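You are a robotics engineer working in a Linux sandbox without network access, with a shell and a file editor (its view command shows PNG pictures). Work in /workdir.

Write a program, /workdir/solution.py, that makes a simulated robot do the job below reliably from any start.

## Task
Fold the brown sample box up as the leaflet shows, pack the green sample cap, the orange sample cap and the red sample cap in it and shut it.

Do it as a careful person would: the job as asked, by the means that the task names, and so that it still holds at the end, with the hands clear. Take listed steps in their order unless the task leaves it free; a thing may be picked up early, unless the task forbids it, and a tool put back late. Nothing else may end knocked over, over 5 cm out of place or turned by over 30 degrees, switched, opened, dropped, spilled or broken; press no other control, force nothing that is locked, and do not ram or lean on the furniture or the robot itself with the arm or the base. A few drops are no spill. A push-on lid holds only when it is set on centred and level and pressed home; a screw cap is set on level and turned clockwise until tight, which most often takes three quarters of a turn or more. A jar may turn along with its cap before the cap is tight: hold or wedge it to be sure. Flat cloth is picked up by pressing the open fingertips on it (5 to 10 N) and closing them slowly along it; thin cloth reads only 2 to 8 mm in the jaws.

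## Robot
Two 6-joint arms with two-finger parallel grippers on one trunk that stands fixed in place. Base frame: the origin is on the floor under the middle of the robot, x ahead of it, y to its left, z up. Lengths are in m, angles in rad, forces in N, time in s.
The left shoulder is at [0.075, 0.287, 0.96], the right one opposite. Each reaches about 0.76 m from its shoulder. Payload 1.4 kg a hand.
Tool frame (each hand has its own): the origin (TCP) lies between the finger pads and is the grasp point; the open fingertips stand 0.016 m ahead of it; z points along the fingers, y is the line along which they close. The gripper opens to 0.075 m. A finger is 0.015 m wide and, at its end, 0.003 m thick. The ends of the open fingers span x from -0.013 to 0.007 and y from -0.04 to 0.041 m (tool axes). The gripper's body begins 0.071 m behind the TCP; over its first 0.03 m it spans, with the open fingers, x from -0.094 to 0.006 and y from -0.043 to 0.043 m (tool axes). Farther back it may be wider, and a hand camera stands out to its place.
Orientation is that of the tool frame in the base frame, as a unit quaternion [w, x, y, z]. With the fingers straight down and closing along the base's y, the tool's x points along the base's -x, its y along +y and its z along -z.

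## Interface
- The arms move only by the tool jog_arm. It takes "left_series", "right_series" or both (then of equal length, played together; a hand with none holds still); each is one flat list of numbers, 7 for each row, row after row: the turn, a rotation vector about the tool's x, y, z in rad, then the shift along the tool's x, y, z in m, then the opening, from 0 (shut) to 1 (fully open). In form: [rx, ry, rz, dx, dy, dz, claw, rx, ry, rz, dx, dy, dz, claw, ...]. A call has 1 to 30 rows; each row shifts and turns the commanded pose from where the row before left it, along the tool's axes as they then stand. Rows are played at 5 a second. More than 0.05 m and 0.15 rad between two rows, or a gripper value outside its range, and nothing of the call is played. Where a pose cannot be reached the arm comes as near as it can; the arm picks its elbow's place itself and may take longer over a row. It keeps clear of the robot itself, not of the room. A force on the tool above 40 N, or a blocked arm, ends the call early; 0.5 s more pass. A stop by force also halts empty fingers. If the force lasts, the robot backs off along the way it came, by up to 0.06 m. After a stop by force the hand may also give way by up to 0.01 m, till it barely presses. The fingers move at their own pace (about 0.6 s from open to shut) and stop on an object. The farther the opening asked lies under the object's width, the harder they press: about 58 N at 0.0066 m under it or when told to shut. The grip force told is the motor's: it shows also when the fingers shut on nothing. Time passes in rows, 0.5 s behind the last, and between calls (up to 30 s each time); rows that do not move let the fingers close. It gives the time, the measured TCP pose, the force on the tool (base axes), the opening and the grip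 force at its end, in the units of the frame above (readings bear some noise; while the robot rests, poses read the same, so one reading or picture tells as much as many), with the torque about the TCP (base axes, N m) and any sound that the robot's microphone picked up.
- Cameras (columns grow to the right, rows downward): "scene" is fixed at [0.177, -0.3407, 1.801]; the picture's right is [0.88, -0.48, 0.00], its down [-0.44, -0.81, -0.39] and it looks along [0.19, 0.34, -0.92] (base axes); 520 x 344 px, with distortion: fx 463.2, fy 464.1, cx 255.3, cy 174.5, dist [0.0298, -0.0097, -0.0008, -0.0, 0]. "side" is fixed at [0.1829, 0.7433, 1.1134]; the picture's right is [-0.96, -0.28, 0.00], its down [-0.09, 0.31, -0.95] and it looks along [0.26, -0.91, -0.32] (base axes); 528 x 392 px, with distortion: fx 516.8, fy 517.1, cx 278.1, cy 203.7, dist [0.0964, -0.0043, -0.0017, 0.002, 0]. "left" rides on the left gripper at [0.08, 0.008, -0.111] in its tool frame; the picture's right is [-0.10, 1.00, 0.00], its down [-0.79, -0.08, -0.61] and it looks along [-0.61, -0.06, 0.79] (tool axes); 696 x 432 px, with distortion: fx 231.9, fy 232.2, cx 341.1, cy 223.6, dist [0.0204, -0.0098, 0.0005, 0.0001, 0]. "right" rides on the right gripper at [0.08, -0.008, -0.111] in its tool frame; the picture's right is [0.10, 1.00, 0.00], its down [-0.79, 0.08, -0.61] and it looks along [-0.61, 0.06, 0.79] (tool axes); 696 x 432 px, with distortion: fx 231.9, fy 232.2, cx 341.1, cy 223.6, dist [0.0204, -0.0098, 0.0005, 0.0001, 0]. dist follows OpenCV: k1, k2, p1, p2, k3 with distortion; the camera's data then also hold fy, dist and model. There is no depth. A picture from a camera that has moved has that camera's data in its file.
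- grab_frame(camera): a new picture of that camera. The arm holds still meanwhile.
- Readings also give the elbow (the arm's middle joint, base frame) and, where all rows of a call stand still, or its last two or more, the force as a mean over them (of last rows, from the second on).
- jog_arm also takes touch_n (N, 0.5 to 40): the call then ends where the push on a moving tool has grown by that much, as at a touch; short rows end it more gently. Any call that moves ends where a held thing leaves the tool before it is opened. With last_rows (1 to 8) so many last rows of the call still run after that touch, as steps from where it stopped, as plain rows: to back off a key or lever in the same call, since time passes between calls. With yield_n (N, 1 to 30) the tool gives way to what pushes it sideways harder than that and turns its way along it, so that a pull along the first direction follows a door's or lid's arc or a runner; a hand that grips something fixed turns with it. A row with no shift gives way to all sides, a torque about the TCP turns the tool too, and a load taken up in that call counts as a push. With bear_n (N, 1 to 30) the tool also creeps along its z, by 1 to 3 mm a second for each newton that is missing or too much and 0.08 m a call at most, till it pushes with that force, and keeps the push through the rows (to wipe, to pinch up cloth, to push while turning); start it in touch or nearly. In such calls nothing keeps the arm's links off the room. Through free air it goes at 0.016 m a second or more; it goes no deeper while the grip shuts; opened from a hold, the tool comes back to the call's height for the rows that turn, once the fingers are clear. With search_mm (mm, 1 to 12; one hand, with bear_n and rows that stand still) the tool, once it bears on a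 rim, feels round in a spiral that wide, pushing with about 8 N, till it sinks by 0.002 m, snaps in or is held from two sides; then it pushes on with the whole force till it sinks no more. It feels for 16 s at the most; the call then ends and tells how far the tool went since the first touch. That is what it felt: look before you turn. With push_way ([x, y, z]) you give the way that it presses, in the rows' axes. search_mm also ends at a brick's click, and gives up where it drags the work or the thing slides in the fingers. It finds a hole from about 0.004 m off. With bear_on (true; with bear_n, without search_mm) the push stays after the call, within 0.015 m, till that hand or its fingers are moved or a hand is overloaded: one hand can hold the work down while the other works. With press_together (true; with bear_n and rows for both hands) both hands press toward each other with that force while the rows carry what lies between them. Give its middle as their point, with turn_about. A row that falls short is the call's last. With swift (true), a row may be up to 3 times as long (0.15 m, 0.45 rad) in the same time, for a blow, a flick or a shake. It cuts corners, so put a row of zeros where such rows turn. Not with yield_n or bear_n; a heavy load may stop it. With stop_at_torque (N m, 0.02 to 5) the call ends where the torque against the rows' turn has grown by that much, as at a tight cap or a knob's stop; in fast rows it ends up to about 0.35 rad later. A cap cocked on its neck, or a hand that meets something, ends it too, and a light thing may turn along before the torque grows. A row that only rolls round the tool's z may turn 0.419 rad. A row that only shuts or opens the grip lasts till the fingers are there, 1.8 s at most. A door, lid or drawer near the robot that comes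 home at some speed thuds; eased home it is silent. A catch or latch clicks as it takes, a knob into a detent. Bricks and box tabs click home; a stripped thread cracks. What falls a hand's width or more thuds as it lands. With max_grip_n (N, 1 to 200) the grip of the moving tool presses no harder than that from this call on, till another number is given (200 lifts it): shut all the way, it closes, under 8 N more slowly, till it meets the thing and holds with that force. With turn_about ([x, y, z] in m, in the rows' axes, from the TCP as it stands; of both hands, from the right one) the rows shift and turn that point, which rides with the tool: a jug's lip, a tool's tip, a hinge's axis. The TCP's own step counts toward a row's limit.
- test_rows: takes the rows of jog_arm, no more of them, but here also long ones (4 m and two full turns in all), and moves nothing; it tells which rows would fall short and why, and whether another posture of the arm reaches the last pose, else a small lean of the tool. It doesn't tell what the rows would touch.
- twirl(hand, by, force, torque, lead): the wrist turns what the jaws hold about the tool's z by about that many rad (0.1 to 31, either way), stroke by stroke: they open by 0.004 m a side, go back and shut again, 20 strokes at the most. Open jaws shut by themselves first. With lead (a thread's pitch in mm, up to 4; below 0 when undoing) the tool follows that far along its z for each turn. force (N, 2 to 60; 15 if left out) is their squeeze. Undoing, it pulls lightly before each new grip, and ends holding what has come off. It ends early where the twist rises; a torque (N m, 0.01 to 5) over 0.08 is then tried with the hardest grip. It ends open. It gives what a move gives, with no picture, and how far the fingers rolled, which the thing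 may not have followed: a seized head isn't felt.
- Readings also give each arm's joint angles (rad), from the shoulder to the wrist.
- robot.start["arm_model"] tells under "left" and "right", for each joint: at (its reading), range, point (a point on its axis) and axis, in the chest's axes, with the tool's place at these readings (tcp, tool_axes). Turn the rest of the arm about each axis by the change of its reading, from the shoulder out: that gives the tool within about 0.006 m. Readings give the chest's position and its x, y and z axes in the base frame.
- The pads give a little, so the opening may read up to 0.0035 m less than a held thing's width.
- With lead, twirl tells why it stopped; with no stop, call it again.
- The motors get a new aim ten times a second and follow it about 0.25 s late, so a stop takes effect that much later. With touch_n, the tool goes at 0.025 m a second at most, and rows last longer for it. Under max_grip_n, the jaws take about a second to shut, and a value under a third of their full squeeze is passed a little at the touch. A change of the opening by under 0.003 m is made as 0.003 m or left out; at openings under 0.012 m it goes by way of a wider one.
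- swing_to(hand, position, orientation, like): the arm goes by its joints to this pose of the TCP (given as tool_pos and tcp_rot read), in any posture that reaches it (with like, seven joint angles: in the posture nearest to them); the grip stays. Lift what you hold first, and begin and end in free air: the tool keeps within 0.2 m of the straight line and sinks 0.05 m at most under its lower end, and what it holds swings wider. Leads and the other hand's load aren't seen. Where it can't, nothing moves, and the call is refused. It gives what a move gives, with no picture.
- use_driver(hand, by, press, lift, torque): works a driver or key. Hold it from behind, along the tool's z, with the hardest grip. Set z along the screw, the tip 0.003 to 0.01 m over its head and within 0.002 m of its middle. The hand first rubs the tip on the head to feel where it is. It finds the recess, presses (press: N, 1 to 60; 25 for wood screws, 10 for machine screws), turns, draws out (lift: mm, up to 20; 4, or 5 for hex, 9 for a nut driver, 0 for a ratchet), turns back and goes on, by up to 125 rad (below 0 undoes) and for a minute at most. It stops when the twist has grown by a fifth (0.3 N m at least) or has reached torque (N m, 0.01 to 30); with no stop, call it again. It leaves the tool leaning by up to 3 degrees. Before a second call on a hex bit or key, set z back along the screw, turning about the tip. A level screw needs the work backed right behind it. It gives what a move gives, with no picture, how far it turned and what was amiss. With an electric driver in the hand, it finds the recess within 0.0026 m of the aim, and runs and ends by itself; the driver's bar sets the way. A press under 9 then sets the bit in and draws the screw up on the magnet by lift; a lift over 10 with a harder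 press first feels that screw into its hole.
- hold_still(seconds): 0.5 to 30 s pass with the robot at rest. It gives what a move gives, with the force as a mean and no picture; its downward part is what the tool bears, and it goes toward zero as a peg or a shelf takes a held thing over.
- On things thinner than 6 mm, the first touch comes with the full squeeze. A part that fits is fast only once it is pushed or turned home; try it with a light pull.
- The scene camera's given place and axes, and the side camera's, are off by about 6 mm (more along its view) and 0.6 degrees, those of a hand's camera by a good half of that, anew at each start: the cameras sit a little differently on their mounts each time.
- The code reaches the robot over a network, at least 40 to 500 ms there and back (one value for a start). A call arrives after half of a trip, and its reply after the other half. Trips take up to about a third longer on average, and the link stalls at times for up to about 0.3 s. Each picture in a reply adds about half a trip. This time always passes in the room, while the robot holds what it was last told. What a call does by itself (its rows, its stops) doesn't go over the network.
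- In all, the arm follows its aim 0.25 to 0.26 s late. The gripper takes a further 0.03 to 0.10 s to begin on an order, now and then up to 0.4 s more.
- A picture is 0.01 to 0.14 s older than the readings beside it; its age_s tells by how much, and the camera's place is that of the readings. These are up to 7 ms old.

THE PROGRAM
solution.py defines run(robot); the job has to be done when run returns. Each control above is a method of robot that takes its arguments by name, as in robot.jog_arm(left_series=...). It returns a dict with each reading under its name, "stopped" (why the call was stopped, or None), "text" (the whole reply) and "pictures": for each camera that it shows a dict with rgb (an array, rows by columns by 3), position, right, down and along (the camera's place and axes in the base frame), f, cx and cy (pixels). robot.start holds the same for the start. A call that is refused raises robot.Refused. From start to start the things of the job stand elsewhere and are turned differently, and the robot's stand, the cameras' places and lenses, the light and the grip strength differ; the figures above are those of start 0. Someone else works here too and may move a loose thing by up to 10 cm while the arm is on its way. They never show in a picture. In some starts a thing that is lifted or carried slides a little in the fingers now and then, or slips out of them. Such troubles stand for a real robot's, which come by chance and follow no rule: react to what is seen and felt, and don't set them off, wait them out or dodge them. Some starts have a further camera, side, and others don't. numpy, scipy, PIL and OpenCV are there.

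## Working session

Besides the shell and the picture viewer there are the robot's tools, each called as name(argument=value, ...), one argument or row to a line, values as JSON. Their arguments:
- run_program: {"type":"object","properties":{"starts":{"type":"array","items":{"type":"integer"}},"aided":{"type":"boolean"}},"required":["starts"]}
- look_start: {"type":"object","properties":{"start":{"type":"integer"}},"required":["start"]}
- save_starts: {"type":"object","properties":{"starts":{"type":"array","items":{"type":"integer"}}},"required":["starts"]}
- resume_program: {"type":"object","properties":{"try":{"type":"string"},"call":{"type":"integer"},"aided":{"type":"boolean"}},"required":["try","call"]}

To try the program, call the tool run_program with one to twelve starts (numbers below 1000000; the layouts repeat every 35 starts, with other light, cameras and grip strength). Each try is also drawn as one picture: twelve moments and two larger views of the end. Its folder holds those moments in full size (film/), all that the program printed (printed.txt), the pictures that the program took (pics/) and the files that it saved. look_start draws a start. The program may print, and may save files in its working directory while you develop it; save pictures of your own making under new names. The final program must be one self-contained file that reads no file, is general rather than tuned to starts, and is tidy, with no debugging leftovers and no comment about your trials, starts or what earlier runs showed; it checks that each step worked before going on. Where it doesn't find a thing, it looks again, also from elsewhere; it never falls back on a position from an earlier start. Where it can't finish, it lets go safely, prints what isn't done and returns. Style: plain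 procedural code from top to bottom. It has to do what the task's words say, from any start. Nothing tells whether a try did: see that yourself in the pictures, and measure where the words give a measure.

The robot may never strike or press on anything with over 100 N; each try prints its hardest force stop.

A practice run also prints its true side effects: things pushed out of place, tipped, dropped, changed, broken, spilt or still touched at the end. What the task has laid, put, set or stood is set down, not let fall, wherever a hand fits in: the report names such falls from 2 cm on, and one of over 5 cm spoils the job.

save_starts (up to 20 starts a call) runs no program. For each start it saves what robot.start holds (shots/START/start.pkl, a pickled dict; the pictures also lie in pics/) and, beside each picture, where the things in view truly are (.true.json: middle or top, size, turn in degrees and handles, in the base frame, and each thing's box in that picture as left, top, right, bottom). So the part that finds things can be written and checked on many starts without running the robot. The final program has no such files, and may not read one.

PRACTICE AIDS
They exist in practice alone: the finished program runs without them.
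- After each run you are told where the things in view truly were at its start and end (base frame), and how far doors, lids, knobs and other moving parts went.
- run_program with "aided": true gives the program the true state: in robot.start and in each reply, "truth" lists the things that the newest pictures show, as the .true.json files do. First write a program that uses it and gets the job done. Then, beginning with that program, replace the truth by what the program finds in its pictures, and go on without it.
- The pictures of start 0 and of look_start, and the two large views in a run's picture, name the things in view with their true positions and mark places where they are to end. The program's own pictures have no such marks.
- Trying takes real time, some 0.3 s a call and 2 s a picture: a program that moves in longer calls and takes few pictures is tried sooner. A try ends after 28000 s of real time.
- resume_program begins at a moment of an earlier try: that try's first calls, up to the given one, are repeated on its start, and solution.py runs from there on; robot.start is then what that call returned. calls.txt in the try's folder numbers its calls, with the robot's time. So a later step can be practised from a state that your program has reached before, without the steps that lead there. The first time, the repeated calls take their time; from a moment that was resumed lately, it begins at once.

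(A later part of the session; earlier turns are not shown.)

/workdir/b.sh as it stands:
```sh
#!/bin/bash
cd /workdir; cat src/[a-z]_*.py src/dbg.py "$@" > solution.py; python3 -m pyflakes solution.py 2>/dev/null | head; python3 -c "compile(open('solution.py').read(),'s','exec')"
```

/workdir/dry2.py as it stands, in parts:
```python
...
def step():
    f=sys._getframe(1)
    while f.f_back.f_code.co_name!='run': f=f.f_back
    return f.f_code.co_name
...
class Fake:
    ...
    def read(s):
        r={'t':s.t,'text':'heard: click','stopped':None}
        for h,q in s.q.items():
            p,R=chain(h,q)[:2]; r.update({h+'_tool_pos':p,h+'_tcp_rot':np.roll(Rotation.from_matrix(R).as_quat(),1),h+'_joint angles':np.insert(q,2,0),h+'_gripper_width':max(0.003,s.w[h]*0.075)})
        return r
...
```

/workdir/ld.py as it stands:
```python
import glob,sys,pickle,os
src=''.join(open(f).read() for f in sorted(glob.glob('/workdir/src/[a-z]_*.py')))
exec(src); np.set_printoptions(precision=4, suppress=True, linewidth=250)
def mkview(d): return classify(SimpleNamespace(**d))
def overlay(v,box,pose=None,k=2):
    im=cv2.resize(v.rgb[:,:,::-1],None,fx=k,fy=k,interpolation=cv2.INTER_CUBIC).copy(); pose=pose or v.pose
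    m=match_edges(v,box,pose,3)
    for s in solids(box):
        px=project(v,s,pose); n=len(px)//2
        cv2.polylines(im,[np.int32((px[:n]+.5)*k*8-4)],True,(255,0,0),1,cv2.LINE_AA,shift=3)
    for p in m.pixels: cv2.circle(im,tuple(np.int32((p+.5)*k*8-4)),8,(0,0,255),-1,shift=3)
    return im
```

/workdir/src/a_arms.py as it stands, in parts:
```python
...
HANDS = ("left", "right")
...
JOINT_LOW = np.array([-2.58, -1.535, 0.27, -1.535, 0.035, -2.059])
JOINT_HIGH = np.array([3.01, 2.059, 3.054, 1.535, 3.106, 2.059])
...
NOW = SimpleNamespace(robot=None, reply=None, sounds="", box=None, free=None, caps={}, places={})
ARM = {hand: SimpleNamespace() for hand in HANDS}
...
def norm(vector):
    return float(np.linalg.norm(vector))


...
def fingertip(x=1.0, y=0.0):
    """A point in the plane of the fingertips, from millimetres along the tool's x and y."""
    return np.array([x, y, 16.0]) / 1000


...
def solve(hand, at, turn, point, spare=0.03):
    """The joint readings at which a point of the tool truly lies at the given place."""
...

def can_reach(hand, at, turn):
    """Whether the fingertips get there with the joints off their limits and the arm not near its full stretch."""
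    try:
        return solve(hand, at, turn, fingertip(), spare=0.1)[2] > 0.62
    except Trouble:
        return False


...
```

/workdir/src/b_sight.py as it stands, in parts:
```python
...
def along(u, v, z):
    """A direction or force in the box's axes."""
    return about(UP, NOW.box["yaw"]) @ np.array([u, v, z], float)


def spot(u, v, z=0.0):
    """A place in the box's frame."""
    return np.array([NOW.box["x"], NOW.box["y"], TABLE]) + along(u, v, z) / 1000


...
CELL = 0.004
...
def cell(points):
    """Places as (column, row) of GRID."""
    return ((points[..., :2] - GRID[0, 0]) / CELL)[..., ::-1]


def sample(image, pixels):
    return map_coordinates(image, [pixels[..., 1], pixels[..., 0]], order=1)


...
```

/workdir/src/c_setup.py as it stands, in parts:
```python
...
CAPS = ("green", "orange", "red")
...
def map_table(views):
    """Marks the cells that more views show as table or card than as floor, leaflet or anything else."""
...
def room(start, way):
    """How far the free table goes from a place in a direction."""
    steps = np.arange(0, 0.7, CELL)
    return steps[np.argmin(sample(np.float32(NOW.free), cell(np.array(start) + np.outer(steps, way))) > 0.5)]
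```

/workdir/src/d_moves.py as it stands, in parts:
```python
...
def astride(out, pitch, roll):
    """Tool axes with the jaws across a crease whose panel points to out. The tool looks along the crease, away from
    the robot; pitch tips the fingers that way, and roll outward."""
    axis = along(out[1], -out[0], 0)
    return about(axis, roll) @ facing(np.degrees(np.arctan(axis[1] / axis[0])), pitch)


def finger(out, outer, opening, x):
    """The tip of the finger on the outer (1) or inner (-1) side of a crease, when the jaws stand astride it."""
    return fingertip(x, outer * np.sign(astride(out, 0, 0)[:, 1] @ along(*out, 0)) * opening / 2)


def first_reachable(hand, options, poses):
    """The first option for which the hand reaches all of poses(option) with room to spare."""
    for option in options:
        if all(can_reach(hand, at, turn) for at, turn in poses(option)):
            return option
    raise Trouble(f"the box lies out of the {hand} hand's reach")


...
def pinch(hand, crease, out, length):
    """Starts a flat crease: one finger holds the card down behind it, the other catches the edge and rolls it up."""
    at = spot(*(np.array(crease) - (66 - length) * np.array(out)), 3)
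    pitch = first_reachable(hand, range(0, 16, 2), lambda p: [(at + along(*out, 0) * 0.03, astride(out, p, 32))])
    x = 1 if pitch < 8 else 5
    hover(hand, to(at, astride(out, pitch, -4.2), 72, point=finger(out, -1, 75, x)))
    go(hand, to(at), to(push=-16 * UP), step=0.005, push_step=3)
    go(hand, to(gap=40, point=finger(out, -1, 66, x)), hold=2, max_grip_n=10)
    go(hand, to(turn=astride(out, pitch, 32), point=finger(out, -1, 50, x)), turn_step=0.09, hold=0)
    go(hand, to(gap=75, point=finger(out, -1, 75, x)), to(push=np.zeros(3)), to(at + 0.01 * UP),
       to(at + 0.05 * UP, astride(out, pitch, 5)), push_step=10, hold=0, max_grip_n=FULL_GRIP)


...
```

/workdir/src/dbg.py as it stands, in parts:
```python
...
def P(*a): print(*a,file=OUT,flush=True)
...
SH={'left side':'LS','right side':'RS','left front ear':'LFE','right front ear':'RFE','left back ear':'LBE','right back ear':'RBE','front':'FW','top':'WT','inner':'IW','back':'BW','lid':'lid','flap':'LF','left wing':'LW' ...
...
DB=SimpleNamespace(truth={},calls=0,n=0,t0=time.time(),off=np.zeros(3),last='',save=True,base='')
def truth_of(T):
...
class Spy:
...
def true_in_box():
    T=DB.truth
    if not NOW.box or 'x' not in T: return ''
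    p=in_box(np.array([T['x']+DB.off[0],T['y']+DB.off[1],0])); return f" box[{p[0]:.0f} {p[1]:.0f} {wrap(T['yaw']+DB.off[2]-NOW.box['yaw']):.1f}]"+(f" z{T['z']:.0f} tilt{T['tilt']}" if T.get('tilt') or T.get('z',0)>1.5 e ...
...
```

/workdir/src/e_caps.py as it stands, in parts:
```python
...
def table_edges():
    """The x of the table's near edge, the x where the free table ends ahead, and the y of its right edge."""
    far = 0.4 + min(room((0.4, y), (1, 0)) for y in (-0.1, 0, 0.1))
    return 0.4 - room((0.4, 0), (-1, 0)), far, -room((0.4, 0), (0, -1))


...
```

```bash
cd /workdir && cat >> src/dbg.py <<'EOF'
def dump(tag):
    os.makedirs('states',exist_ok=True)
    pickle.dump(dict(now={k:v for k,v in vars(NOW).items() if k not in('robot','reply')},arm={h:vars(a) for h,a in ARM.items()},truth=DB.truth,off=DB.off,calls=DB.calls,n=DB.n),open(f'states/{DB.calls:04d}.pkl','wb'))
    P(f'## state {DB.calls} t{NOW.reply["t"]:.0f} real{time.time()-DB.t0:.0f} {tag}')
def diffs(box):
    T=DB.truth
    return ' '.join(f'{SH[n]}{box[n]:.0f}'+(f'({T[n]:.0f})' if n in T and abs(T[n]-box[n])>2.5 else '') for n in SH if abs(box[n])>2.5 or abs(T.get(n,0))>2.5)
_measure=measure
def measure(views,*a):
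    t=time.time(); r=_measure(views,*a); P(f'  measure v{views[0].n} hits{r.hits} share{r.share:.2f} {time.time()-t:.1f}s',diffs(r.box)); return r
_survey=survey
def survey(*a,**k):
    _survey(*a,**k); b=NOW.box; P(f"SURVEY {b['x']:.3f} {b['y']:.3f} {b['yaw']%360:.1f}",diffs(b)+true_in_box()); dump('survey')
_find_cap=find_cap
def find_cap(views,colour):
    r=_find_cap(views,colour); C=np.array(DB.truth.get('caps',[[0,0,0]]))[:,:2]+DB.off[:2]
    P('  cap',colour,len(views),r,'' if r is None else np.round((r-C[np.argmin(np.linalg.norm(C-r,axis=1))])*1e3,1)); return r
_move_cap=move_cap
def move_cap(colour,goal,*a):
    P('MOVE CAP',colour,NOW.caps[colour],'->',goal); _move_cap(colour,goal,*a); dump('cap')
_print=print
def print(*a,**k):
    _print(*a,**k)
    if 'file' not in k: P('PRINT',*a)
def wrap_step(name,step):
    def f():
        dump('step '+name); step()
        if step is set_up: P('places',{k:np.round(v,3).tolist() for k,v in NOW.places.items()},'edges',np.round(table_edges(),3),'caps',NOW.caps)
    return name,f
ALL=STEPS; STEPS=tuple(wrap_step(*s) for s in STEPS); _run=run
def resume(robot,run_no):
    """loads the state saved at this call"""
    import glob
    folder=glob.glob(f'/workdir/runs/{run_no}*')[0]; S=pickle.load(open(folder+f'/states/{RESUME_CALL:04d}.pkl','rb'))
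    NOW.robot,NOW.reply=Spy(robot),robot.start; vars(NOW).update(S['now'])
    for h in HANDS: vars(ARM[h]).update(S['arm'][h])
    DB.truth,DB.off,DB.calls,DB.n=S['truth'],S['off'],S['calls'],S['n']; DB.truth.update(truth_of(robot.start.get('truth',[])))
def guarded(f):
    try: f()
    except Exception: P(traceback.format_exc()); _print(traceback.format_exc()[-600:])
    dump('end')
def run(robot):
    DB.truth=truth_of(robot.start.get('truth',[])); guarded(lambda:_run(Spy(robot)))
EOF
python3 - <<'EOF'
import re
p='/workdir/src/d_moves.py'; s=open(p).read()
s=s.replace("""    pitch = first_reachable(hand, range(0, 16, 2), lambda p: [(at + along(*out, 0) * 0.03, astride(out, p, 32))])
""","""    pitch = first_reachable(hand, range(0, 16, 2), lambda p: [(at + along(*out, 0) * 0.03, astride(out, p, 32)),
                                                              (at + along(*out, 1.6) * 0.037, astride(out, p, -4.2))])
""")
open(p,'w').write(s)
EOF
cat dry2.py | head -120; cat d2.sh
```

```text
"dry run with an ideal robot: reach and clearances.  dry2.py [-v] layouts"
import sys
exec(open('ld.py').read())
MAPS=pickle.load(open('maps.pkl','rb'))
def spheres(h,q,w):
    p,R,O,A=chain(h,q); L=[(x,y,-90,22) for x in(-75,-44,-13) for y in(-24,24)]+[(88,0,-111,32),(40,0,-115,12),(-44,0,-130,35),(-44,0,-166,40)]
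    L+=[(x,s*(w/2+t),z,r) for s in(1,-1) for x,t,z,r in((-2,0,4,8),(-10,0,-18,14),(-22,-4,-48,22))]
    L=np.array(L)/1e3; C=list(p+L[:,:3]@R.T); r=list(L[:,3])
    for t in np.linspace(0,1,6): C.append(O[3]+(O[2]-O[3])*t); r.append(0.04)
    K=np.vstack([p+np.array(((-20,0,-45),(-80,0,-86),(-10,0,-86),(80,0,-111),(-44,0,-120),(-44,0,-166)))/1e3@R.T,O[3]])
    return np.array(C),np.array(r),K
RB=np.array([44,51,35,28,40,45,45])/1e3; RA=np.array([25,23,22,0,54,67,45])/1e3
def body(k): return (np.linalg.norm(np.maximum(np.c_[k[:,0]-0.154,np.abs(k[:,1])-0.373,k[:,2]-0.842],0),axis=1)-RB).min()
def wedge(C,foot,y0,y1,xs):
    "distance to an A-frame: foot x, half width xs, y range, 0.26 high"
    dx=np.abs(C[:,0]-foot-xs); z=C[:,2]-TABLE; n=np.array([0.26,xs])/np.hypot(0.26,xs)
    d=np.where(z>0.26,np.hypot(dx,z-0.26),(dx-xs)*n[0]+z*n[1]); dy=np.maximum(np.maximum(y0-C[:,1],C[:,1]-y1),0)
    return np.where(dy>0,np.hypot(np.maximum(d,0),dy),d)
def caller():
    f=sys._getframe(1); L=[]
    while f.f_code.co_name!='run':
        if f.f_code.co_name not in ('play','move','go','travel','servo','settle','<lambda>','jog_arm','achieve','act'): L.append(f.f_code.co_name)
        f=f.f_back
    return '<'.join(L[:4])
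def step():
    f=sys._getframe(1)
    while f.f_back.f_code.co_name!='run': f=f.f_back
    return f.f_code.co_name
QUE={h:[] for h in HANDS}; _target=target
def target(h,q,aim): QUE[h].append(q); return _target(h,q,aim)
JOINT_PLAY=JOINT_PLAY*0
class Fake:
    class Refused(Exception): pass
    def __init__(s):
        s.q={h:inverse(h,np.array([0.29,SIDE[h]*0.29,0.93]),facing(0)) for h in HANDS}; s.c={h:chain(h,q)[:2] for h,q in s.q.items()}; s.w={h:1 for h in s.q}; s.t=0; s.start=s.read(); s.worst={}; s.qc=dict(s.q); s.pics=0; s.calls=0; s.T={}
    def read(s):
        r={'t':s.t,'text':'heard: click','stopped':None}
        for h,q in s.q.items():
            p,R=chain(h,q)[:2]; r.update({h+'_tool_pos':p,h+'_tcp_rot':np.roll(Rotation.from_matrix(R).as_quat(),1),h+'_joint angles':np.insert(q,2,0),h+'_gripper_width':max(0.003,s.w[h]*0.075)})
        return r
    def jog_arm(s,**kw):
        rows={h:np.reshape(kw[h+'_series'],(-1,7)) for h in s.q if h+'_series' in kw}; who=caller()
        for i in range(len(next(iter(rows.values())))):
            s.t+=0.2
            for h,r in rows.items():
                p,R=s.c[h]; s.c[h]=(p+R@r[i,3:6],R@rot(r[i,:3])); s.w[h]=r[i,6]; qc=inverse(h,*s.c[h]); s.qc[h]=qc; s.q[h]=QUE[h].pop(0)
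            (A,a,_),(B,b,_)=[spheres(h,s.q[h]+sag(h,s.q[h]),s.w[h]*75) for h in s.q]; KA,KB=[spheres(h,s.qc[h],0)[2] for h in s.q]
            m={'arms':min((np.linalg.norm(A[:,None]-B,axis=2)-a[:,None]-b).min(),(np.linalg.norm(KA[:,None]-KB,axis=2)-RA[:,None]-RA).min())-0.012,'plate':min(body(KA),body(KB))}
            C=np.vstack([A,B]); r=np.r_[a,b]; hi=np.r_[0:10,22:32]
            m['table']=(C[hi,2]-TABLE-r[hi]).min()+0.005
            m['leafL']=(wedge(C,s.xe+0.2,s.ye+0.785,2,0.1)-r).min(); m['leafB']=(wedge(C,s.foot,-0.3,0.15,0.1)-r).min()
            if 'cap' not in who: m['caps']=min((np.hypot(np.maximum(np.linalg.norm(C[:,:2]-p,axis=1)-0.029,0),np.maximum(C[:,2]-TABLE-0.026,0))-r).min() for p in NOW.caps.values()) if NOW.caps else 1
            S=[x for x in solids(NOW.box) if x[:,2].max()>TABLE+0.015]
            if S:
                Pp=np.vstack([np.linspace(x[j],x[(j+1)%len(x)],8) for x in S for j in range(len(x))]); hb=np.r_[0:10,16:32,38:44]
                m['box']=(np.linalg.norm(C[hb,None]-Pp,axis=2)-r[hb,None]).min()
            for k,v in m.items(): s.worst[who,k]=min(s.worst.get((who,k),(1,'')),(v,' '.join(h[0]+str(np.round(ARM[h].aim['at']*100).astype(int)) for h in rows)))
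        s.t+=0.8; s.calls+=1; s.T[who.split('<')[-1] if 0 else step()]=s.t; return s.read()
    def hold_still(s,seconds): s.t+=seconds; return s.read()
def one(n):
    global calibrate,map_table,find_cap,take_view,measure,check_cap,is_packed,table_edges
    box,caps,free=MAPS[n]; F=Fake(); NOW.free=free; NOW.caps={}; NOW.box=dict(box)
    xe,foot,ye=_edges(); F.xe,F.foot,F.ye=xe,foot,ye; x,y=np.moveaxis(GRID,-1,0)
    xe=round(xe*20+.2)/20; ye=round(ye*20-.2)/20; F.xe,F.ye=xe,ye; free=(x>xe)&(y>ye)&(y<0.58)&((x<foot)|free); free&=~((y>ye+0.785)&(x>xe+0.2)&(x<xe+0.42)); NOW.free=free
    calibrate=lambda:[0]; map_table=lambda v:0; check_cap=lambda h:0; is_packed=lambda *a:True
    find_cap=lambda v,c: NOW.caps.get(c,np.array(caps[CAPS.index(c)]))
    def take_view(c): F.pics+=1; F.t+=0.5
    def measure(views,guesses,loose,turns,reach):
        b=dict(NOW.box)
        if len(guesses)>1: b.update(guesses[1])
        for k,r in loose.items():
            if r==(0,44): b[k]+=9
        return SimpleNamespace(box=b,hits=99,share=1)
    moves=[]
    global carry_cap
    def carry_cap(c,g,y): moves.append(f"{c[0]}{np.round(NOW.caps[c]*100).astype(int)}>{np.round(g*100).astype(int)}"); return _cc(c,g,y)
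    print(f'{n} {xe:.2f} {foot:.2f} {ye:.2f}',end=' '); run(F)
    print(f't{F.t:.0f}',' '.join(moves[:-3]).replace('[ ','[').replace(' -','-'))
    seen={('box','shut')}; '-v' in sys.argv and print('  ',' '.join(OPT).replace('pinch','p').replace('fold_e','e').replace('fold','f')); OPT.clear()
    for (who,k),(v,w) in sorted(F.worst.items(),key=lambda i:i[1][0]):
        key=(k,who.split('<')[-1])
        if v<(0.03 if '-v' in sys.argv else 0.008) and key not in seen: print(f'      {k} {v*1e3:.0f} {who} {w}'); seen.add(key)
OPT=[]; _fr=first_reachable
def first_reachable(h,o,p):
    r=_fr(h,o,p); t=f"{sys._getframe(1).f_code.co_name[:6]}{h[0]}{r:.0f}"
    if not OPT or OPT[-1]!=t: OPT.append(t)
    return r
import builtins
def print(*a,**k):
    if a and a[0]!='The box is folded, packed and shut.' and a!=LAST[0]: builtins.print(*a,**k)
    LAST[0]=a
LAST=[0]
_edges=table_edges; _cc=carry_cap
if __name__=='__main__':
    L=[int(a) for a in sys.argv[1:] if a.isdigit()] or range(35)
    for n in L: one(n)
#!/bin/bash
cd /workdir; (python3 dry2.py $(seq 0 17) > v/d1.txt 2>&1 &  python3 dry2.py $(seq 18 34) > v/d2.txt 2>&1; wait); cat v/d1.txt v/d2.txt
```

```bash
cd /workdir && time python3 dry2.py 23 28 12 2>&1 | cut -c1-200 | head -50
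```

```text
23 0.25 0.74 -0.30 lift the top: a joint of the right arm is at its limit for [ 0.422 -0.043  0.743]
t1182 g[46 32]>[30 46] o[48-11]>[62-26] r[34-21]>[30-26] g[30 46]>[30-14]
      caps -1 fork<fold<stand_up<fold_wings r[ 37 -12  74]
28 0.25 0.72 -0.30 lift the top: a joint of the right arm is at its limit for [ 0.422 -0.043  0.743]
t1183 g[42 36]>[30 46] o[56-10]>[62-26] r[31-11]>[30-26] g[30 46]>[30-14]
      caps -1 fork<fold<stand_up<fold_wings r[ 37 -12  74]
12 0.20 0.69 -0.30 t1131 o[36-9]>[62-26] r[46-11]>[27-26] g[42 44]>[25-14]
real	0m30.188s
user	0m30.291s
sys	0m0.098s
```

```bash
cd /workdir && cat > t.py <<'EOF'
exec(open('ld.py').read())
for h in HANDS: ARM[h].error=np.zeros(17)
for x,y in ((0.42,0.05),(0.42,0.0),(0.40,0.05),(0.42,-0.05),(0.34,0.05)):
  NOW.box=dict(x=x,y=y,yaw=98)
  out=FRONTWARD; at=spot(*(np.array((-111,10))-(66-43.5)*np.array(out)),3)
  for p in (0,4,8,12):
    r=[]
    for roll,op in ((-4.2,75),(32,50),(32,75)):
        T=astride(out,p,roll); pt=finger(out,-1,op,1)
        try: r.append(np.round(solve('right',at,T,pt,spare=-1),2))
        except Trouble as e: r.append(None)
    print(x,y,p,*r)
print(JOINT_LOW,JOINT_HIGH)
EOF
python3 t.py
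```

```text
0.42 0.05 0 [0.48 0.98 1.29 0.85 1.5  0.34] None None
0.42 0.05 4 [0.49 0.91 1.41 0.73 1.53 0.36] [0.73 1.43 0.43 1.56 2.07 0.64] [0.71 1.33 0.6  1.47 2.08 0.62]
0.42 0.05 8 [0.5  0.85 1.52 0.61 1.55 0.37] [0.74 1.27 0.74 1.35 2.11 0.62] [0.73 1.21 0.83 1.3  2.11 0.6 ]
0.42 0.05 12 [0.51 0.79 1.63 0.49 1.58 0.38] [0.76 1.17 0.94 1.19 2.15 0.61] [0.74 1.12 1.01 1.16 2.15 0.58]
0.42 0.0 0 [0.38 0.9  1.44 0.78 1.5  0.24] [0.63 1.24 0.83 1.37 2.06 0.57] [0.62 1.19 0.9  1.34 2.06 0.55]
0.42 0.0 4 [0.39 0.84 1.55 0.67 1.52 0.26] [0.65 1.15 1.   1.23 2.09 0.55] [0.63 1.1  1.06 1.2  2.1  0.53]
0.42 0.0 8 [0.4  0.78 1.66 0.55 1.54 0.27] [0.67 1.07 1.15 1.1  2.13 0.53] [0.65 1.03 1.19 1.08 2.13 0.51]
0.42 0.0 12 [0.41 0.73 1.76 0.43 1.56 0.28] [0.68 1.   1.27 0.97 2.16 0.51] [0.66 0.96 1.32 0.95 2.16 0.49]
0.4 0.05 0 [0.5  0.91 1.42 0.79 1.5  0.36] [0.74 1.43 0.45 1.61 2.03 0.68] [0.72 1.34 0.61 1.53 2.03 0.66]
0.4 0.05 4 [0.51 0.85 1.53 0.67 1.53 0.38] [0.75 1.28 0.74 1.41 2.07 0.67] [0.74 1.22 0.83 1.37 2.07 0.65]
0.4 0.05 8 [0.52 0.79 1.63 0.56 1.56 0.39] [0.77 1.18 0.92 1.27 2.1  0.65] [0.75 1.13 0.99 1.24 2.11 0.63]
0.4 0.05 12 [0.54 0.74 1.73 0.45 1.58 0.4 ] [0.79 1.11 1.07 1.14 2.14 0.64] [0.77 1.06 1.13 1.12 2.15 0.62]
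0.42 -0.05 0 [0.28 0.85 1.54 0.74 1.5  0.14] [0.55 1.07 1.16 1.16 2.08 0.47] [0.53 1.04 1.2  1.14 2.09 0.45]
0.42 -0.05 4 [0.28 0.79 1.65 0.63 1.51 0.14] [0.56 1.   1.29 1.03 2.11 0.45] [0.54 0.97 1.32 1.02 2.11 0.43]
0.42 -0.05 8 [0.28 0.73 1.75 0.51 1.52 0.15] [0.58 0.94 1.41 0.91 2.14 0.43] [0.55 0.9  1.44 0.9  2.14 0.4 ]
0.42 -0.05 12 [0.29 0.68 1.85 0.39 1.53 0.16] [0.59 0.88 1.52 0.79 2.17 0.4 ] [0.57 0.85 1.55 0.78 2.17 0.38]
0.34 0.05 0 [0.58 0.75 1.74 0.62 1.5  0.44] [0.82 1.13 1.06 1.33 2.   0.77] [0.81 1.08 1.12 1.31 2.   0.75]
0.34 0.05 4 [0.59 0.69 1.83 0.52 1.53 0.45] [0.84 1.07 1.17 1.24 2.04 0.76] [0.83 1.02 1.23 1.22 2.04 0.74]
0.34 0.05 8 [0.6  0.64 1.92 0.42 1.57 0.47] [0.86 1.01 1.27 1.15 2.08 0.76] [0.85 0.97 1.33 1.12 2.09 0.74]
0.34 0.05 12 [0.62 0.6  2.   0.32 1.6  0.48] [0.89 0.96 1.37 1.05 2.12 0.75] [0.87 0.92 1.42 1.03 2.13 0.73]
[-2.58  -1.535  0.27  -1.535  0.035 -2.059] [3.01  2.059 3.054 1.535 3.106 2.059]
```

```bash
cd /workdir && python3 - <<'EOF'
p='/workdir/src/d_moves.py'; s=open(p).read()
s=s.replace("""    pitch = first_reachable(hand, range(0, 16, 2), lambda p: [(at + along(*out, 0) * 0.03, astride(out, p, 32)),
                                                              (at + along(*out, 1.6) * 0.037, astride(out, p, -4.2))])
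""","""    pitch = first_reachable(hand, range(0, 18, 2), lambda p: [(at, astride(out, p, 32), finger(out, -1, 50, 1))])
""")
s=s.replace("if all(can_reach(hand, at, turn) for at, turn in poses(option)):","if all(can_reach(hand, *pose) for pose in poses(option)):")
open(p,'w').write(s)
p='/workdir/src/a_arms.py'; s=open(p).read()
s=s.replace("def can_reach(hand, at, turn):","def can_reach(hand, at, turn, point=fingertip()):").replace("return solve(hand, at, turn, fingertip(), spare=0.1)[2] > 0.62","return solve(hand, at, turn, point, spare=0.1)[2] > 0.62")
open(p,'w').write(s)
EOF
python3 dry2.py -v 23 0 2>&1 | cut -c1-200 | head -40
cat > t.py <<'EOF'
exec(open('ld.py').read())
ims=[]
for n in (1,7,12,29):
    V,box,T=pickle.load(open(f'runs/059_start{n}/cal.pkl','rb')); V=[mkview(d) for d in V]; NOW.box=box
    map_table(V[1:]); print(n,np.round(table_edges(),3),[round(room((x,0),(0,1)),3) for x in (0.36,0.4,0.44,0.48)],[find_cap(V,c) for c in CAPS],T.get('caps'))
    ims.append(np.uint8(NOW.free[::-1,::-1]*255))
cv2.imwrite('v/a.png',np.vstack([np.hstack(ims[:2]),np.hstack(ims[2:])]))
EOF
python3 t.py
```

```text
23 0.25 0.74 -0.30 t1185 g[46 32]>[30 46] o[48-11]>[62-26] r[34-21]>[30-26] g[30 46]>[30-14]
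   pr2 fr14 pl2 fl14 er0 er12 el0 el12 pr6 pl0 fl8 pr0 fr8 pl0 fl8
      caps -1 fork<fold<stand_up<fold_wings r[ 37 -12  74]
      box 9 carry_cap<carry_cap<move_cap<pack r[44  0 75]
      caps 10 fork<fold<stand_up<fold_sides r[42 -9 74]
      table 13 fork<raise_front<fold_front r[43 -9 74]
      table 13 fork<fold<stand_up<fold_sides r[42 -9 74]
      table 13 fork<fold<stand_up<fold_wings l[37 12 74]
      box 14 press<lift_lid<raise_lid<fold_back r[41  1 74]
      box 14 come<hover<take<lift_lid l[26 14 81]
      box 14 hover<take<lift_lid<raise_lid l[26 14 78]
      caps 15 hover<fork<raise_front<fold_front r[ 43 -12  75]
      caps 17 close_lid<shut l[38  0 78]
      caps 17 hover<fork<fold<stand_up r[ 43 -12  75]
      table 24 take<lift_lid<raise_lid<fold_back l[26 14 75]
      arms 24 fold_ear<fold_ears r[ 42 -13  76]
      box 25 roll_front<fold_front r[42  1 79]
      plate 30 take<fold_ear<fold_ears l[29 11 76]
      box 30 press<fold_ear<fold_ears r[42 -2 74]
      box 30 come<hover<take<fold_ear l[29 11 82]
0 0.20 0.66 -0.40 t1197 g[31 23]>[27 41] o[52-22]>[25-35] r[35-22]>[57-36] g[27 41]>[25-18]
   pr2 fr14 pl2 fl14 er0 er12 el0 el12 pr0 pl0 fl8 pr0 fr8 pl0 fl8
      table 13 fork<raise_front<fold_front r[ 40 -18  74]
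      table 13 fork<fold<stand_up<fold_sides r[42 -9 74]
      table 13 fork<fold<stand_up<fold_wings l[37 12 74]
      box 14 press<lift_lid<raise_lid<fold_back r[38 -4 74]
      box 14 come<hover<take<lift_lid l[23  9 81]
      box 14 hover<take<lift_lid<raise_lid l[23  9 78]
      plate 14 push_lid_upright<raise_lid<fold_back l[32 14 76]
      caps 17 close_lid<shut l[34 -4 79]
      caps 20 hover<fork<raise_front<fold_front r[ 40 -21  75]
      plate 21 fork<fold<stand_up<fold_wings l[31 20 74]
      plate 21 hover<take<lift_lid<raise_lid l[23  9 78]
      plate 22 hover<fork<fold<stand_up l[31 22 75]
      table 24 take<lift_lid<raise_lid<fold_back l[23  9 75]
      plate 24 drag_stroke<fold_sides l[40  5 74] r[ 30 -10  74]
      arms 24 fold_ear<fold_ears r[ 42 -13  76]
      box 25 roll_front<fold_front r[39 -8 79]
      plate 25 come<hover<fork<fold l[31 22 80] r[ 28 -33  91]
      plate 29 come<hover<take<lift_lid l[23  9 81]
1 [ 0.14   0.644 -0.352] [np.float64(0.0), np.float64(0.432), np.float64(0.428), np.float64(0.424)] [array([0.2621, 0.2637]), array([ 0.5274, -0.2078]), array([ 0.3799, -0.2854])] [[0.25, 0.273, 0.753], [0.534, -0.185, 0.753], [0.391, -0.27, 0.753]]
7 [ 0.292  0.732 -0.336] [np.float64(0.0), np.float64(0.0), np.float64(0.0), np.float64(0.0)] [array([0.5088, 0.3851]), array([ 0.3673, -0.163 ]), array([ 0.4658, -0.2705])] [[0.505, 0.373, 0.753], [0.359, -0.161, 0.753], [0.453, -0.267, 0.753]]
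12 [ 0.192  0.684 -0.292] [np.float64(0.0), np.float64(0.0), np.float64(0.488), np.float64(0.488)] [array([0.4203, 0.4361]), array([ 0.3613, -0.0986]), array([ 0.4584, -0.1111])] [[0.418, 0.438, 0.753], [0.362, -0.093, 0.753], [0.46, -0.112, 0.753]]
29 [ 0.228  0.724 -0.492] [np.float64(0.644), np.float64(0.0), np.float64(0.0), np.float64(0.28)] [array([0.4772, 0.2194]), array([ 0.3058, -0.3017]), array([ 0.4152, -0.3927])] [[0.485, 0.221, 0.753], [0.321, -0.296, 0.753], [0.43, -0.386, 0.753]]
```

View /workdir/v/a.png

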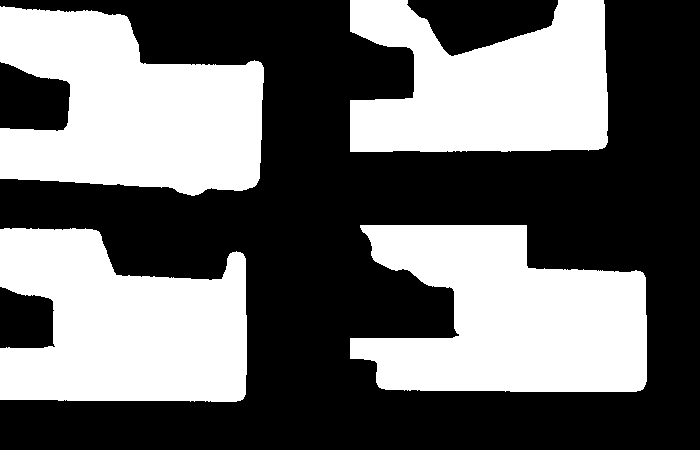

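```bash
cd /workdir && python3 - <<'EOF'
p='/workdir/src/c_setup.py'; s=open(p).read()
s=s.replace("""    steps = np.arange(0, 0.7, CELL)
    return steps[np.argmin(sample(np.float32(NOW.free), cell(np.array(start) + np.outer(steps, way))) > 0.5)]""","""    steps = np.arange(0, 0.8, CELL)
    return steps[np.argmin(sample(np.float32(NOW.free), cell(np.array(start) + np.outer(steps, way))) > 0.5)]""")
open(p,'w').write(s)
EOF
python3 t.py | cut -c1-150
cat > exp/f2.py <<'EOF'
STEPS=STEPS[:3]
EOF
./b.sh exp/f2.py
```

```text
1 [ 0.14   0.644 -0.352] [np.float64(0.7), np.float64(0.432), np.float64(0.428), np.float64(0.424)] [array([0.2621, 0.2637]), array([ 0.5274, -0.2078]
7 [ 0.292  0.732 -0.336] [np.float64(0.7), np.float64(0.7), np.float64(0.7), np.float64(0.7)] [array([0.5088, 0.3851]), array([ 0.3673, -0.163 ]), arr
12 [ 0.192  0.684 -0.292] [np.float64(0.7), np.float64(0.7), np.float64(0.488), np.float64(0.488)] [array([0.4203, 0.4361]), array([ 0.3613, -0.0986])
29 [ 0.228  0.724 -0.492] [np.float64(0.644), np.float64(0.7), np.float64(0.7), np.float64(0.28)] [array([0.4772, 0.2194]), array([ 0.3058, -0.3017]),
```

run_program(
  starts=[0,7,29],
  aided=true,
)

```text
start 0: the program ran to its end; ended at 772 s after 360 calls; force stops 0; side effects: none; picture: runs/060_start0/film.png
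truly, at the start (base frame, m): brown sample box middle [0.378, 0.014, 0.741], turned -88.0 degrees; sample cap middle [0.31, 0.229, 0.753], turned -104.0 degrees; brown sample box inside top [0.38, 0.014, 0.743], turned -88.0 degrees; sample cap middle [0.351, -0.22, 0.753], turned 77.0 degrees; sample cap middle [0.515, -0.219, 0.753], turned 14.0 degrees; brown sample box left front ear middle [0.285, 0.133, 0.741], turned to 0.0 degrees (shut 90.0, open 0.0); brown sample box wall top middle [0.267, 0.01, 0.741], turned to -0.0 degrees (shut 90.0, open 0.0); brown sample box inner wall middle [0.244, 0.009, 0.741], turned to 0.0 degrees (shut 90.0, open 0.0); brown sample box front wall middle [0.291, 0.011, 0.741], turned to -0.0 degrees (shut 90.0, open 0.0); brown sample box left side middle [0.374, 0.136, 0.741], turned to 0.0 degrees (shut 90.0, open 0.0); brown sample box right front ear middle [0.294, -0.111, 0.741], turned to 0.0 degrees (shut 90.0, open 0.0); brown sample box left back ear middle [0.46, 0.139, 0.741], turned to 0.0 degrees (shut 90.0, open 0.0); brown sample box back wall middle [0.465, 0.017, 0.741], turned to -0.0 degrees (shut 90.0, open 0.0); brown sample box right side middle [0.383, -0.108, 0.741], turned to 0.0 degrees (shut 90.0, open 0.0); brown sample box right back ear middle [0.469, -0.104, 0.741], turned to 0.0 degrees (shut 90.0, open 0.0); brown sample box left lid wing middle [0.546, 0.133, 0.741], turned to 0.0 degrees (shut 90.0, open 0.0)
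truly, at the end (base frame, m): brown sample box middle [0.401, 0.036, 0.741], turned 104.0 degrees; sample cap middle [0.272, 0.421, 0.753], turned -104.0 degrees; brown sample box inside top [0.4, 0.035, 0.743], turned 104.0 degrees; sample cap middle [0.244, -0.342, 0.753], turned 76.0 degrees; sample cap middle [0.56, -0.337, 0.753], turned 15.0 degrees; brown sample box right side middle [0.377, 0.135, 0.762], turned to 88.5 degrees (shut 90.0, open 0.0); brown sample box right back ear middle [0.319, 0.097, 0.762], turned to 86.1 degrees (shut 90.0, open 0.0); brown sample box left lid wing middle [0.261, -0.114, 0.742], turned to 1.1 degrees (shut 90.0, open 0.0); brown sample box right lid wing middle [0.207, 0.104, 0.742], turned to 1.0 degrees (shut 90.0, open 0.0); brown sample box right front ear middle [0.447, 0.126, 0.763], turned to 82.8 degrees (shut 90.0, open 0.0); brown sample box left back ear middle [0.358, -0.058, 0.764], turned to 87.2 degrees (shut 90.0, open 0.0); brown sample box left side middle [0.426, -0.065, 0.762], turned to 83.4 degrees (shut 90.0, open 0.0); brown sample box back wall middle [0.316, 0.015, 0.742], turned to 0.0 degrees (shut 90.0, open 0.0); leaflet middle [0.504, 0.6, 0.873], turned -90.0 degrees; brown sample box lid flap middle [0.161, -0.023, 0.742], turned to 0.5 degrees (shut 90.0, open 0.0); brown sample box lid middle [0.237, -0.005, 0.742], turned to -0.1 degrees (shut 90.0, open 0.0)
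truly, parts that move: brown sample box left front ear turns from 90 (shut) to 0 (open) degrees: 0 at the start, -29.6 to 146.6 on the way, 86 at the end; brown sample box wall top turns from 90 (shut) to 0 (open) degrees: -0 at the start, -0 to 0.1 on the way, 0.1 at the end; brown sample box inner wall turns from 90 (shut) to 0 (open) degrees: 0 at the start, 0 to 0 on the way, 0 at the end; brown sample box front wall turns from 90 (shut) to 0 (open) degrees: -0 at the start, -0 to 1.2 on the way, 0.1 at the end; brown sample box left side turns from 90 (shut) to 0 (open) degrees: 0 at the start, 0 to 148.6 on the way, 83.4 at the end; brown sample box right front ear turns from 90 (shut) to 0 (open) degrees: 0 at the start, -28.4 to 143.7 on the way, 82.8 at the end; brown sample box left back ear turns from 90 (shut) to 0 (open) degrees: 0 at the start, -30.2 to 147.8 on the way, 87.2 at the end; brown sample box back wall turns from 90 (shut) to 0 (open) degrees: -0 at the start, -0.8 to 0.8 on the way, 0 at the end
The box is folded, packed and shut.

start 7: the program ran to its end; ended at 657 s after 349 calls; force stops 0; side effects: none; picture: runs/060_start7/film.png
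truly, at the start (base frame, m): brown sample box middle [0.503, 0.077, 0.741], turned -170.0 degrees; sample cap middle [0.505, 0.373, 0.753], turned 50.0 degrees; brown sample box inside top [0.503, 0.075, 0.743], turned -170.0 degrees; sample cap middle [0.359, -0.161, 0.753], turned 62.0 degrees; sample cap middle [0.453, -0.267, 0.753], turned 53.0 degrees; brown sample box right front ear middle [0.368, 0.144, 0.741], turned to -0.0 degrees (shut 90.0, open 0.0); brown sample box right lid wing middle [0.421, -0.111, 0.741], turned to 0.0 degrees (shut 90.0, open 0.0); brown sample box right back ear middle [0.397, -0.029, 0.741], turned to 0.0 degrees (shut 90.0, open 0.0); brown sample box right side middle [0.382, 0.057, 0.741], turned to 0.0 degrees (shut 90.0, open 0.0); brown sample box inner wall middle [0.48, 0.21, 0.741], turned to 0.0 degrees (shut 90.0, open 0.0); brown sample box wall top middle [0.484, 0.187, 0.741], turned to -0.0 degrees (shut 90.0, open 0.0); brown sample box front wall middle [0.488, 0.163, 0.741], turned to -0.0 degrees (shut 90.0, open 0.0); brown sample box lid middle [0.531, -0.09, 0.741], turned to -0.0 degrees (shut 90.0, open 0.0); brown sample box back wall middle [0.517, -0.009, 0.741], turned to -0.0 degrees (shut 90.0, open 0.0); brown sample box lid flap middle [0.544, -0.166, 0.741], turned to 0.0 degrees (shut 90.0, open 0.0); brown sample box left front ear middle [0.608, 0.185, 0.741], turned to -0.0 degrees (shut 90.0, open 0.0)
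truly, at the end (base frame, m): brown sample box middle [0.408, 0.042, 0.742], turned 101.0 degrees; sample cap middle [0.366, 0.463, 0.753], turned 49.0 degrees; brown sample box inside top [0.406, 0.042, 0.743], turned 101.0 degrees; sample cap middle [0.594, -0.288, 0.753], turned 62.0 degrees; sample cap middle [0.481, -0.29, 0.753], turned 54.0 degrees; brown sample box right side middle [0.388, 0.142, 0.762], turned to 88.6 degrees (shut 90.0, open 0.0); brown sample box right back ear middle [0.33, 0.107, 0.762], turned to 88.5 degrees (shut 90.0, open 0.0); brown sample box right lid wing middle [0.217, 0.119, 0.741], turned to 1.1 degrees (shut 90.0, open 0.0); brown sample box left lid wing middle [0.261, -0.101, 0.741], turned to 0.5 degrees (shut 90.0, open 0.0); brown sample box right front ear middle [0.456, 0.13, 0.763], turned to 87.7 degrees (shut 90.0, open 0.0); brown sample box left back ear middle [0.361, -0.051, 0.766], turned to 87.5 degrees (shut 90.0, open 0.0); brown sample box left side middle [0.428, -0.061, 0.762], turned to 79.9 degrees (shut 90.0, open 0.0); brown sample box back wall middle [0.322, 0.025, 0.742], turned to 0.3 degrees (shut 90.0, open 0.0); brown sample box lid middle [0.242, 0.009, 0.741], turned to -0.7 degrees (shut 90.0, open 0.0); brown sample box front wall middle [0.493, 0.059, 0.742], turned to 0.3 degrees (shut 90.0, open 0.0); brown sample box lid flap middle [0.166, -0.006, 0.741], turned to 0.6 degrees (shut 90.0, open 0.0)
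truly, parts that move: brown sample box right front ear turns from 90 (shut) to 0 (open) degrees: -0 at the start, -31.1 to 149 on the way, 87.7 at the end; brown sample box right lid wing turns from 90 (shut) to 0 (open) degrees: 0 at the start, 0 to 1.4 on the way, 1.1 at the end; brown sample box right back ear turns from 90 (shut) to 0 (open) degrees: 0 at the start, -31.7 to 149.1 on the way, 88.5 at the end; brown sample box right side turns from 90 (shut) to 0 (open) degrees: 0 at the start, 0 to 148.9 on the way, 88.6 at the end; brown sample box inner wall turns from 90 (shut) to 0 (open) degrees: 0 at the start, 0 to 0 on the way, 0 at the end; brown sample box wall top turns from 90 (shut) to 0 (open) degrees: -0 at the start, -0 to 1 on the way, 0.8 at the end; brown sample box front wall turns from 90 (shut) to 0 (open) degrees: -0 at the start, -0 to 1.2 on the way, 0.3 at the end; brown sample box lid turns from 90 (shut) to 0 (open) degrees: -0 at the start, -0.8 to 0.1 on the way, -0.7 at the end
The box is folded, packed and shut.

start 29: the program ran to its end; ended at 705 s after 356 calls; force stops 0; side effects: none; picture: runs/060_start29/film.png
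truly, at the start (base frame, m): brown sample box middle [0.469, -0.087, 0.741], turned -51.0 degrees; sample cap middle [0.485, 0.221, 0.753], turned 63.0 degrees; brown sample box inside top [0.47, -0.086, 0.743], turned -51.0 degrees; sample cap middle [0.321, -0.296, 0.753], turned 168.0 degrees; sample cap middle [0.43, -0.386, 0.753], turned 135.0 degrees; brown sample box left front ear middle [0.323, -0.048, 0.741], turned to 0.0 degrees (shut 90.0, open 0.0); brown sample box left side middle [0.392, 0.008, 0.741], turned to 0.0 degrees (shut 90.0, open 0.0); brown sample box inner wall middle [0.364, -0.171, 0.741], turned to 0.0 degrees (shut 90.0, open 0.0); brown sample box wall top middle [0.382, -0.157, 0.741], turned to -0.0 degrees (shut 90.0, open 0.0); brown sample box left back ear middle [0.46, 0.062, 0.741], turned to 0.0 degrees (shut 90.0, open 0.0); brown sample box front wall middle [0.401, -0.142, 0.741], turned to -0.0 degrees (shut 90.0, open 0.0); brown sample box right front ear middle [0.476, -0.238, 0.741], turned to 0.0 degrees (shut 90.0, open 0.0); brown sample box left lid wing middle [0.532, 0.108, 0.741], turned to 0.0 degrees (shut 90.0, open 0.0); brown sample box right side middle [0.545, -0.182, 0.741], turned to 0.0 degrees (shut 90.0, open 0.0); brown sample box back wall middle [0.537, -0.032, 0.741], turned to -0.0 degrees (shut 90.0, open 0.0); brown sample box lid middle [0.601, 0.019, 0.741], turned to -0.0 degrees (shut 90.0, open 0.0)
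truly, at the end (base frame, m): brown sample box middle [0.416, 0.046, 0.741], turned 106.0 degrees; sample cap middle [0.324, 0.413, 0.753], turned 64.0 degrees; brown sample box inside top [0.414, 0.046, 0.743], turned 106.0 degrees; sample cap middle [0.292, -0.345, 0.753], turned 168.0 degrees; sample cap middle [0.43, -0.386, 0.753], turned 135.0 degrees; brown sample box right side middle [0.389, 0.145, 0.762], turned to 88.9 degrees (shut 90.0, open 0.0); brown sample box right back ear middle [0.333, 0.105, 0.762], turned to 86.3 degrees (shut 90.0, open 0.0); brown sample box left lid wing middle [0.281, -0.108, 0.742], turned to 1.1 degrees (shut 90.0, open 0.0); brown sample box right lid wing middle [0.22, 0.108, 0.742], turned to 0.7 degrees (shut 90.0, open 0.0); brown sample box right front ear middle [0.458, 0.137, 0.762], turned to 87.1 degrees (shut 90.0, open 0.0); leaflet middle [0.554, 0.5, 0.873], turned -90.0 degrees; brown sample box left back ear middle [0.376, -0.048, 0.764], turned to 87.0 degrees (shut 90.0, open 0.0); brown sample box left side middle [0.444, -0.054, 0.762], turned to 84.0 degrees (shut 90.0, open 0.0); brown sample box back wall middle [0.332, 0.023, 0.742], turned to 0.0 degrees (shut 90.0, open 0.0); brown sample box lid flap middle [0.178, -0.02, 0.742], turned to 0.7 degrees (shut 90.0, open 0.0); brown sample box lid middle [0.253, 0.001, 0.742], turned to -0.0 degrees (shut 90.0, open 0.0)
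truly, parts that move: brown sample box left front ear turns from 90 (shut) to 0 (open) degrees: 0 at the start, -30.6 to 146 on the way, 83.4 at the end; brown sample box left side turns from 90 (shut) to 0 (open) degrees: 0 at the start, 0 to 148.8 on the way, 84 at the end; brown sample box inner wall turns from 90 (shut) to 0 (open) degrees: 0 at the start, 0 to 0 on the way, 0 at the end; brown sample box wall top turns from 90 (shut) to 0 (open) degrees: -0 at the start, -0 to 0.2 on the way, 0.2 at the end; brown sample box left back ear turns from 90 (shut) to 0 (open) degrees: 0 at the start, -31.3 to 148 on the way, 87 at the end; brown sample box front wall turns from 90 (shut) to 0 (open) degrees: -0 at the start, -0.1 to 1.2 on the way, 0.1 at the end; brown sample box right front ear turns from 90 (shut) to 0 (open) degrees: 0 at the start, -32.7 to 147.4 on the way, 87.1 at the end; brown sample box left lid wing turns from 90 (shut) to 0 (open) degrees: 0 at the start, 0 to 1.3 on the way, 1.1 at the end
The box is folded, packed and shut.
```

```bash
cd /workdir; grep -E "SURVEY|PRINT|MOVE|cap |## state.*step|end|places|!!|measure" runs/060_start0/out.txt | cut -c1-210
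```

```text
## state 0 t0 real0 step finding the things
  cap green 17 [0.3198 0.2282] [-0.3 -3.4]
  cap orange 17 [ 0.367  -0.2156] [6.  1.8]
  cap red 17 [ 0.534  -0.2166] [ 9.  -0.2]
places {'pivot': [0.358, -0.017], 'front': [0.398, -0.034, 98.0], 'lid': [0.345, -0.034, 98.0], 'left side': [0.41, -0.035, 166.0], 'left wing': [0.46, -0.07, 150.0], 'right side': [0.41, 0.035, 194.0], 'right 
## state 36 t76 real102 step the sides
MOVE CAP green [0.3198 0.2282] -> [0.28  0.424]
  cap green 1 [0.3201 0.2291] [ 0.  -2.5]
MOVE CAP orange [ 0.367  -0.2156] -> [ 0.26  -0.336]
  cap orange 1 [ 0.3658 -0.2145] [4.8 3. ]
MOVE CAP red [ 0.534  -0.2166] -> [ 0.58  -0.332]
  cap red 1 [ 0.5332 -0.2133] [8.1 3.1]
  measure v21 hits274 share0.99 0.4s 
SURVEY 0.315 -0.018 3.6  box[-2 1 -0.2]
  measure v23 hits39 share0.11 0.4s 
  measure v23 hits337 share0.99 1.1s 
SURVEY 0.320 0.013 324.8  box[-0 1 -0.3]
  measure v25 hits49 share0.12 0.4s 
  measure v25 hits379 share1.00 1.2s 
SURVEY 0.339 0.028 296.0  box[-1 1 -0.0]
  measure v27 hits40 share0.11 0.4s 
  measure v27 hits407 share0.98 1.2s 
SURVEY 0.360 0.032 272.9  box[-1 1 0.0]
  measure v29 hits39 share0.11 0.4s 
  measure v29 hits384 share0.99 1.2s 
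SURVEY 0.382 0.027 247.6  box[-1 1 -0.1]
  measure v31 hits60 share0.19 0.4s 
  measure v31 hits353 share0.99 1.2s 
SURVEY 0.402 0.013 218.6  box[-2 1 -0.2]
  measure v33 hits324 share0.99 0.5s 
SURVEY 0.412 0.041 201.2  box[-3 1 -0.1]
  measure v35 hits317 share0.99 0.4s 
SURVEY 0.413 0.041 200.2  box[-3 1 -0.1]
  measure v37 hits319 share0.99 0.4s 
SURVEY 0.414 0.040 199.6  box[-3 1 -0.2]
  measure v39 hits317 share0.99 0.4s 
SURVEY 0.414 0.040 199.3  box[-3 1 -0.1]
  measure v41 hits322 share0.99 0.4s 
SURVEY 0.414 0.040 199.1  box[-3 1 -0.3]
  measure v43 hits317 share0.99 0.4s 
SURVEY 0.414 0.040 198.9  box[-3 1 -0.2]
  measure v45 hits318 share0.99 0.4s LS22
SURVEY 0.411 0.045 199.4 LS22 box[-3 0 -0.0]
  measure v47 hits352 share0.97 0.7s LS90 LFE-15 LBE-14
SURVEY 0.415 0.043 199.4 LS90 LFE-15 LBE-14 box[-3 0 -0.2]
  measure v49 hits342 share0.99 0.5s LS90 LFE-15 LBE-14
SURVEY 0.409 -0.039 166.1 LS90 LFE-15 LBE-14 box[-2 0 -0.1]
  measure v51 hits331 share1.00 0.4s LS90 RS4 LFE-15 LBE-14
SURVEY 0.411 -0.034 166.5 LS90 RS4 LFE-15 LBE-14 box[-2 1 -0.3]
  measure v53 hits349 share0.99 0.4s LS89 RS21 LFE-14 LBE-14
SURVEY 0.409 -0.041 165.7 LS89 RS21 LFE-14 LBE-14 box[-2 1 0.1]
  measure v55 hits347 share0.94 0.6s LS89 RS88 LFE-15 RFE-12 LBE-14 RBE-15
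SURVEY 0.413 -0.039 165.8 LS89 RS88 LFE-15 RFE-12 LBE-14 RBE-15 box[-1 2 -0.3]
## state 263 t528 real746 step the ears
  measure v57 hits333 share0.88 0.5s LS89 RS88 LFE88 RFE-12 LBE-14 RBE-15
SURVEY 0.406 -0.045 166.6 LS89 RS88 LFE88 RFE-12 LBE-14 RBE-15 box[-1 0 -0.1]
  measure v59 hits361 share0.95 0.5s LS89 RS88 LFE88 RFE-12 LBE87 RBE-15
SURVEY 0.405 -0.048 166.5 LS89 RS88 LFE88 RFE-12 LBE87 RBE-15 box[-1 -0 0.0]
  measure v61 hits359 share0.97 0.4s LS89 RS87 LFE88 RFE-13 LBE87 RBE-14
SURVEY 0.411 0.037 193.6 LS89 RS87 LFE88 RFE-13 LBE87 RBE-14 box[-3 -0 -0.2]
  measure v63 hits379 share0.97 0.5s LS88(83) RS88 LFE88 RFE85 LBE87 RBE-14
SURVEY 0.400 0.046 190.0 LS88(83) RS88 LFE88 RFE85 LBE87 RBE-14 box[-3 1 0.0]
  measure v65 hits354 share0.98 0.4s LS88(83) RS88 LFE87 RFE85 LBE87 RBE-14
SURVEY 0.411 0.034 194.1 LS88(83) RS88 LFE87 RFE85 LBE87 RBE-14 box[-2 0 -0.1]
  measure v67 hits390 share0.99 0.4s LS88(83) RS88 LFE87 RFE85 LBE87 RBE79(86)
SURVEY 0.409 0.039 194.7 LS88(83) RS88 LFE87 RFE85 LBE87 RBE79(86) box[-1 1 -0.2]
PRINT The box is folded, packed and shut.
## state 360 t772 real1153 end
```

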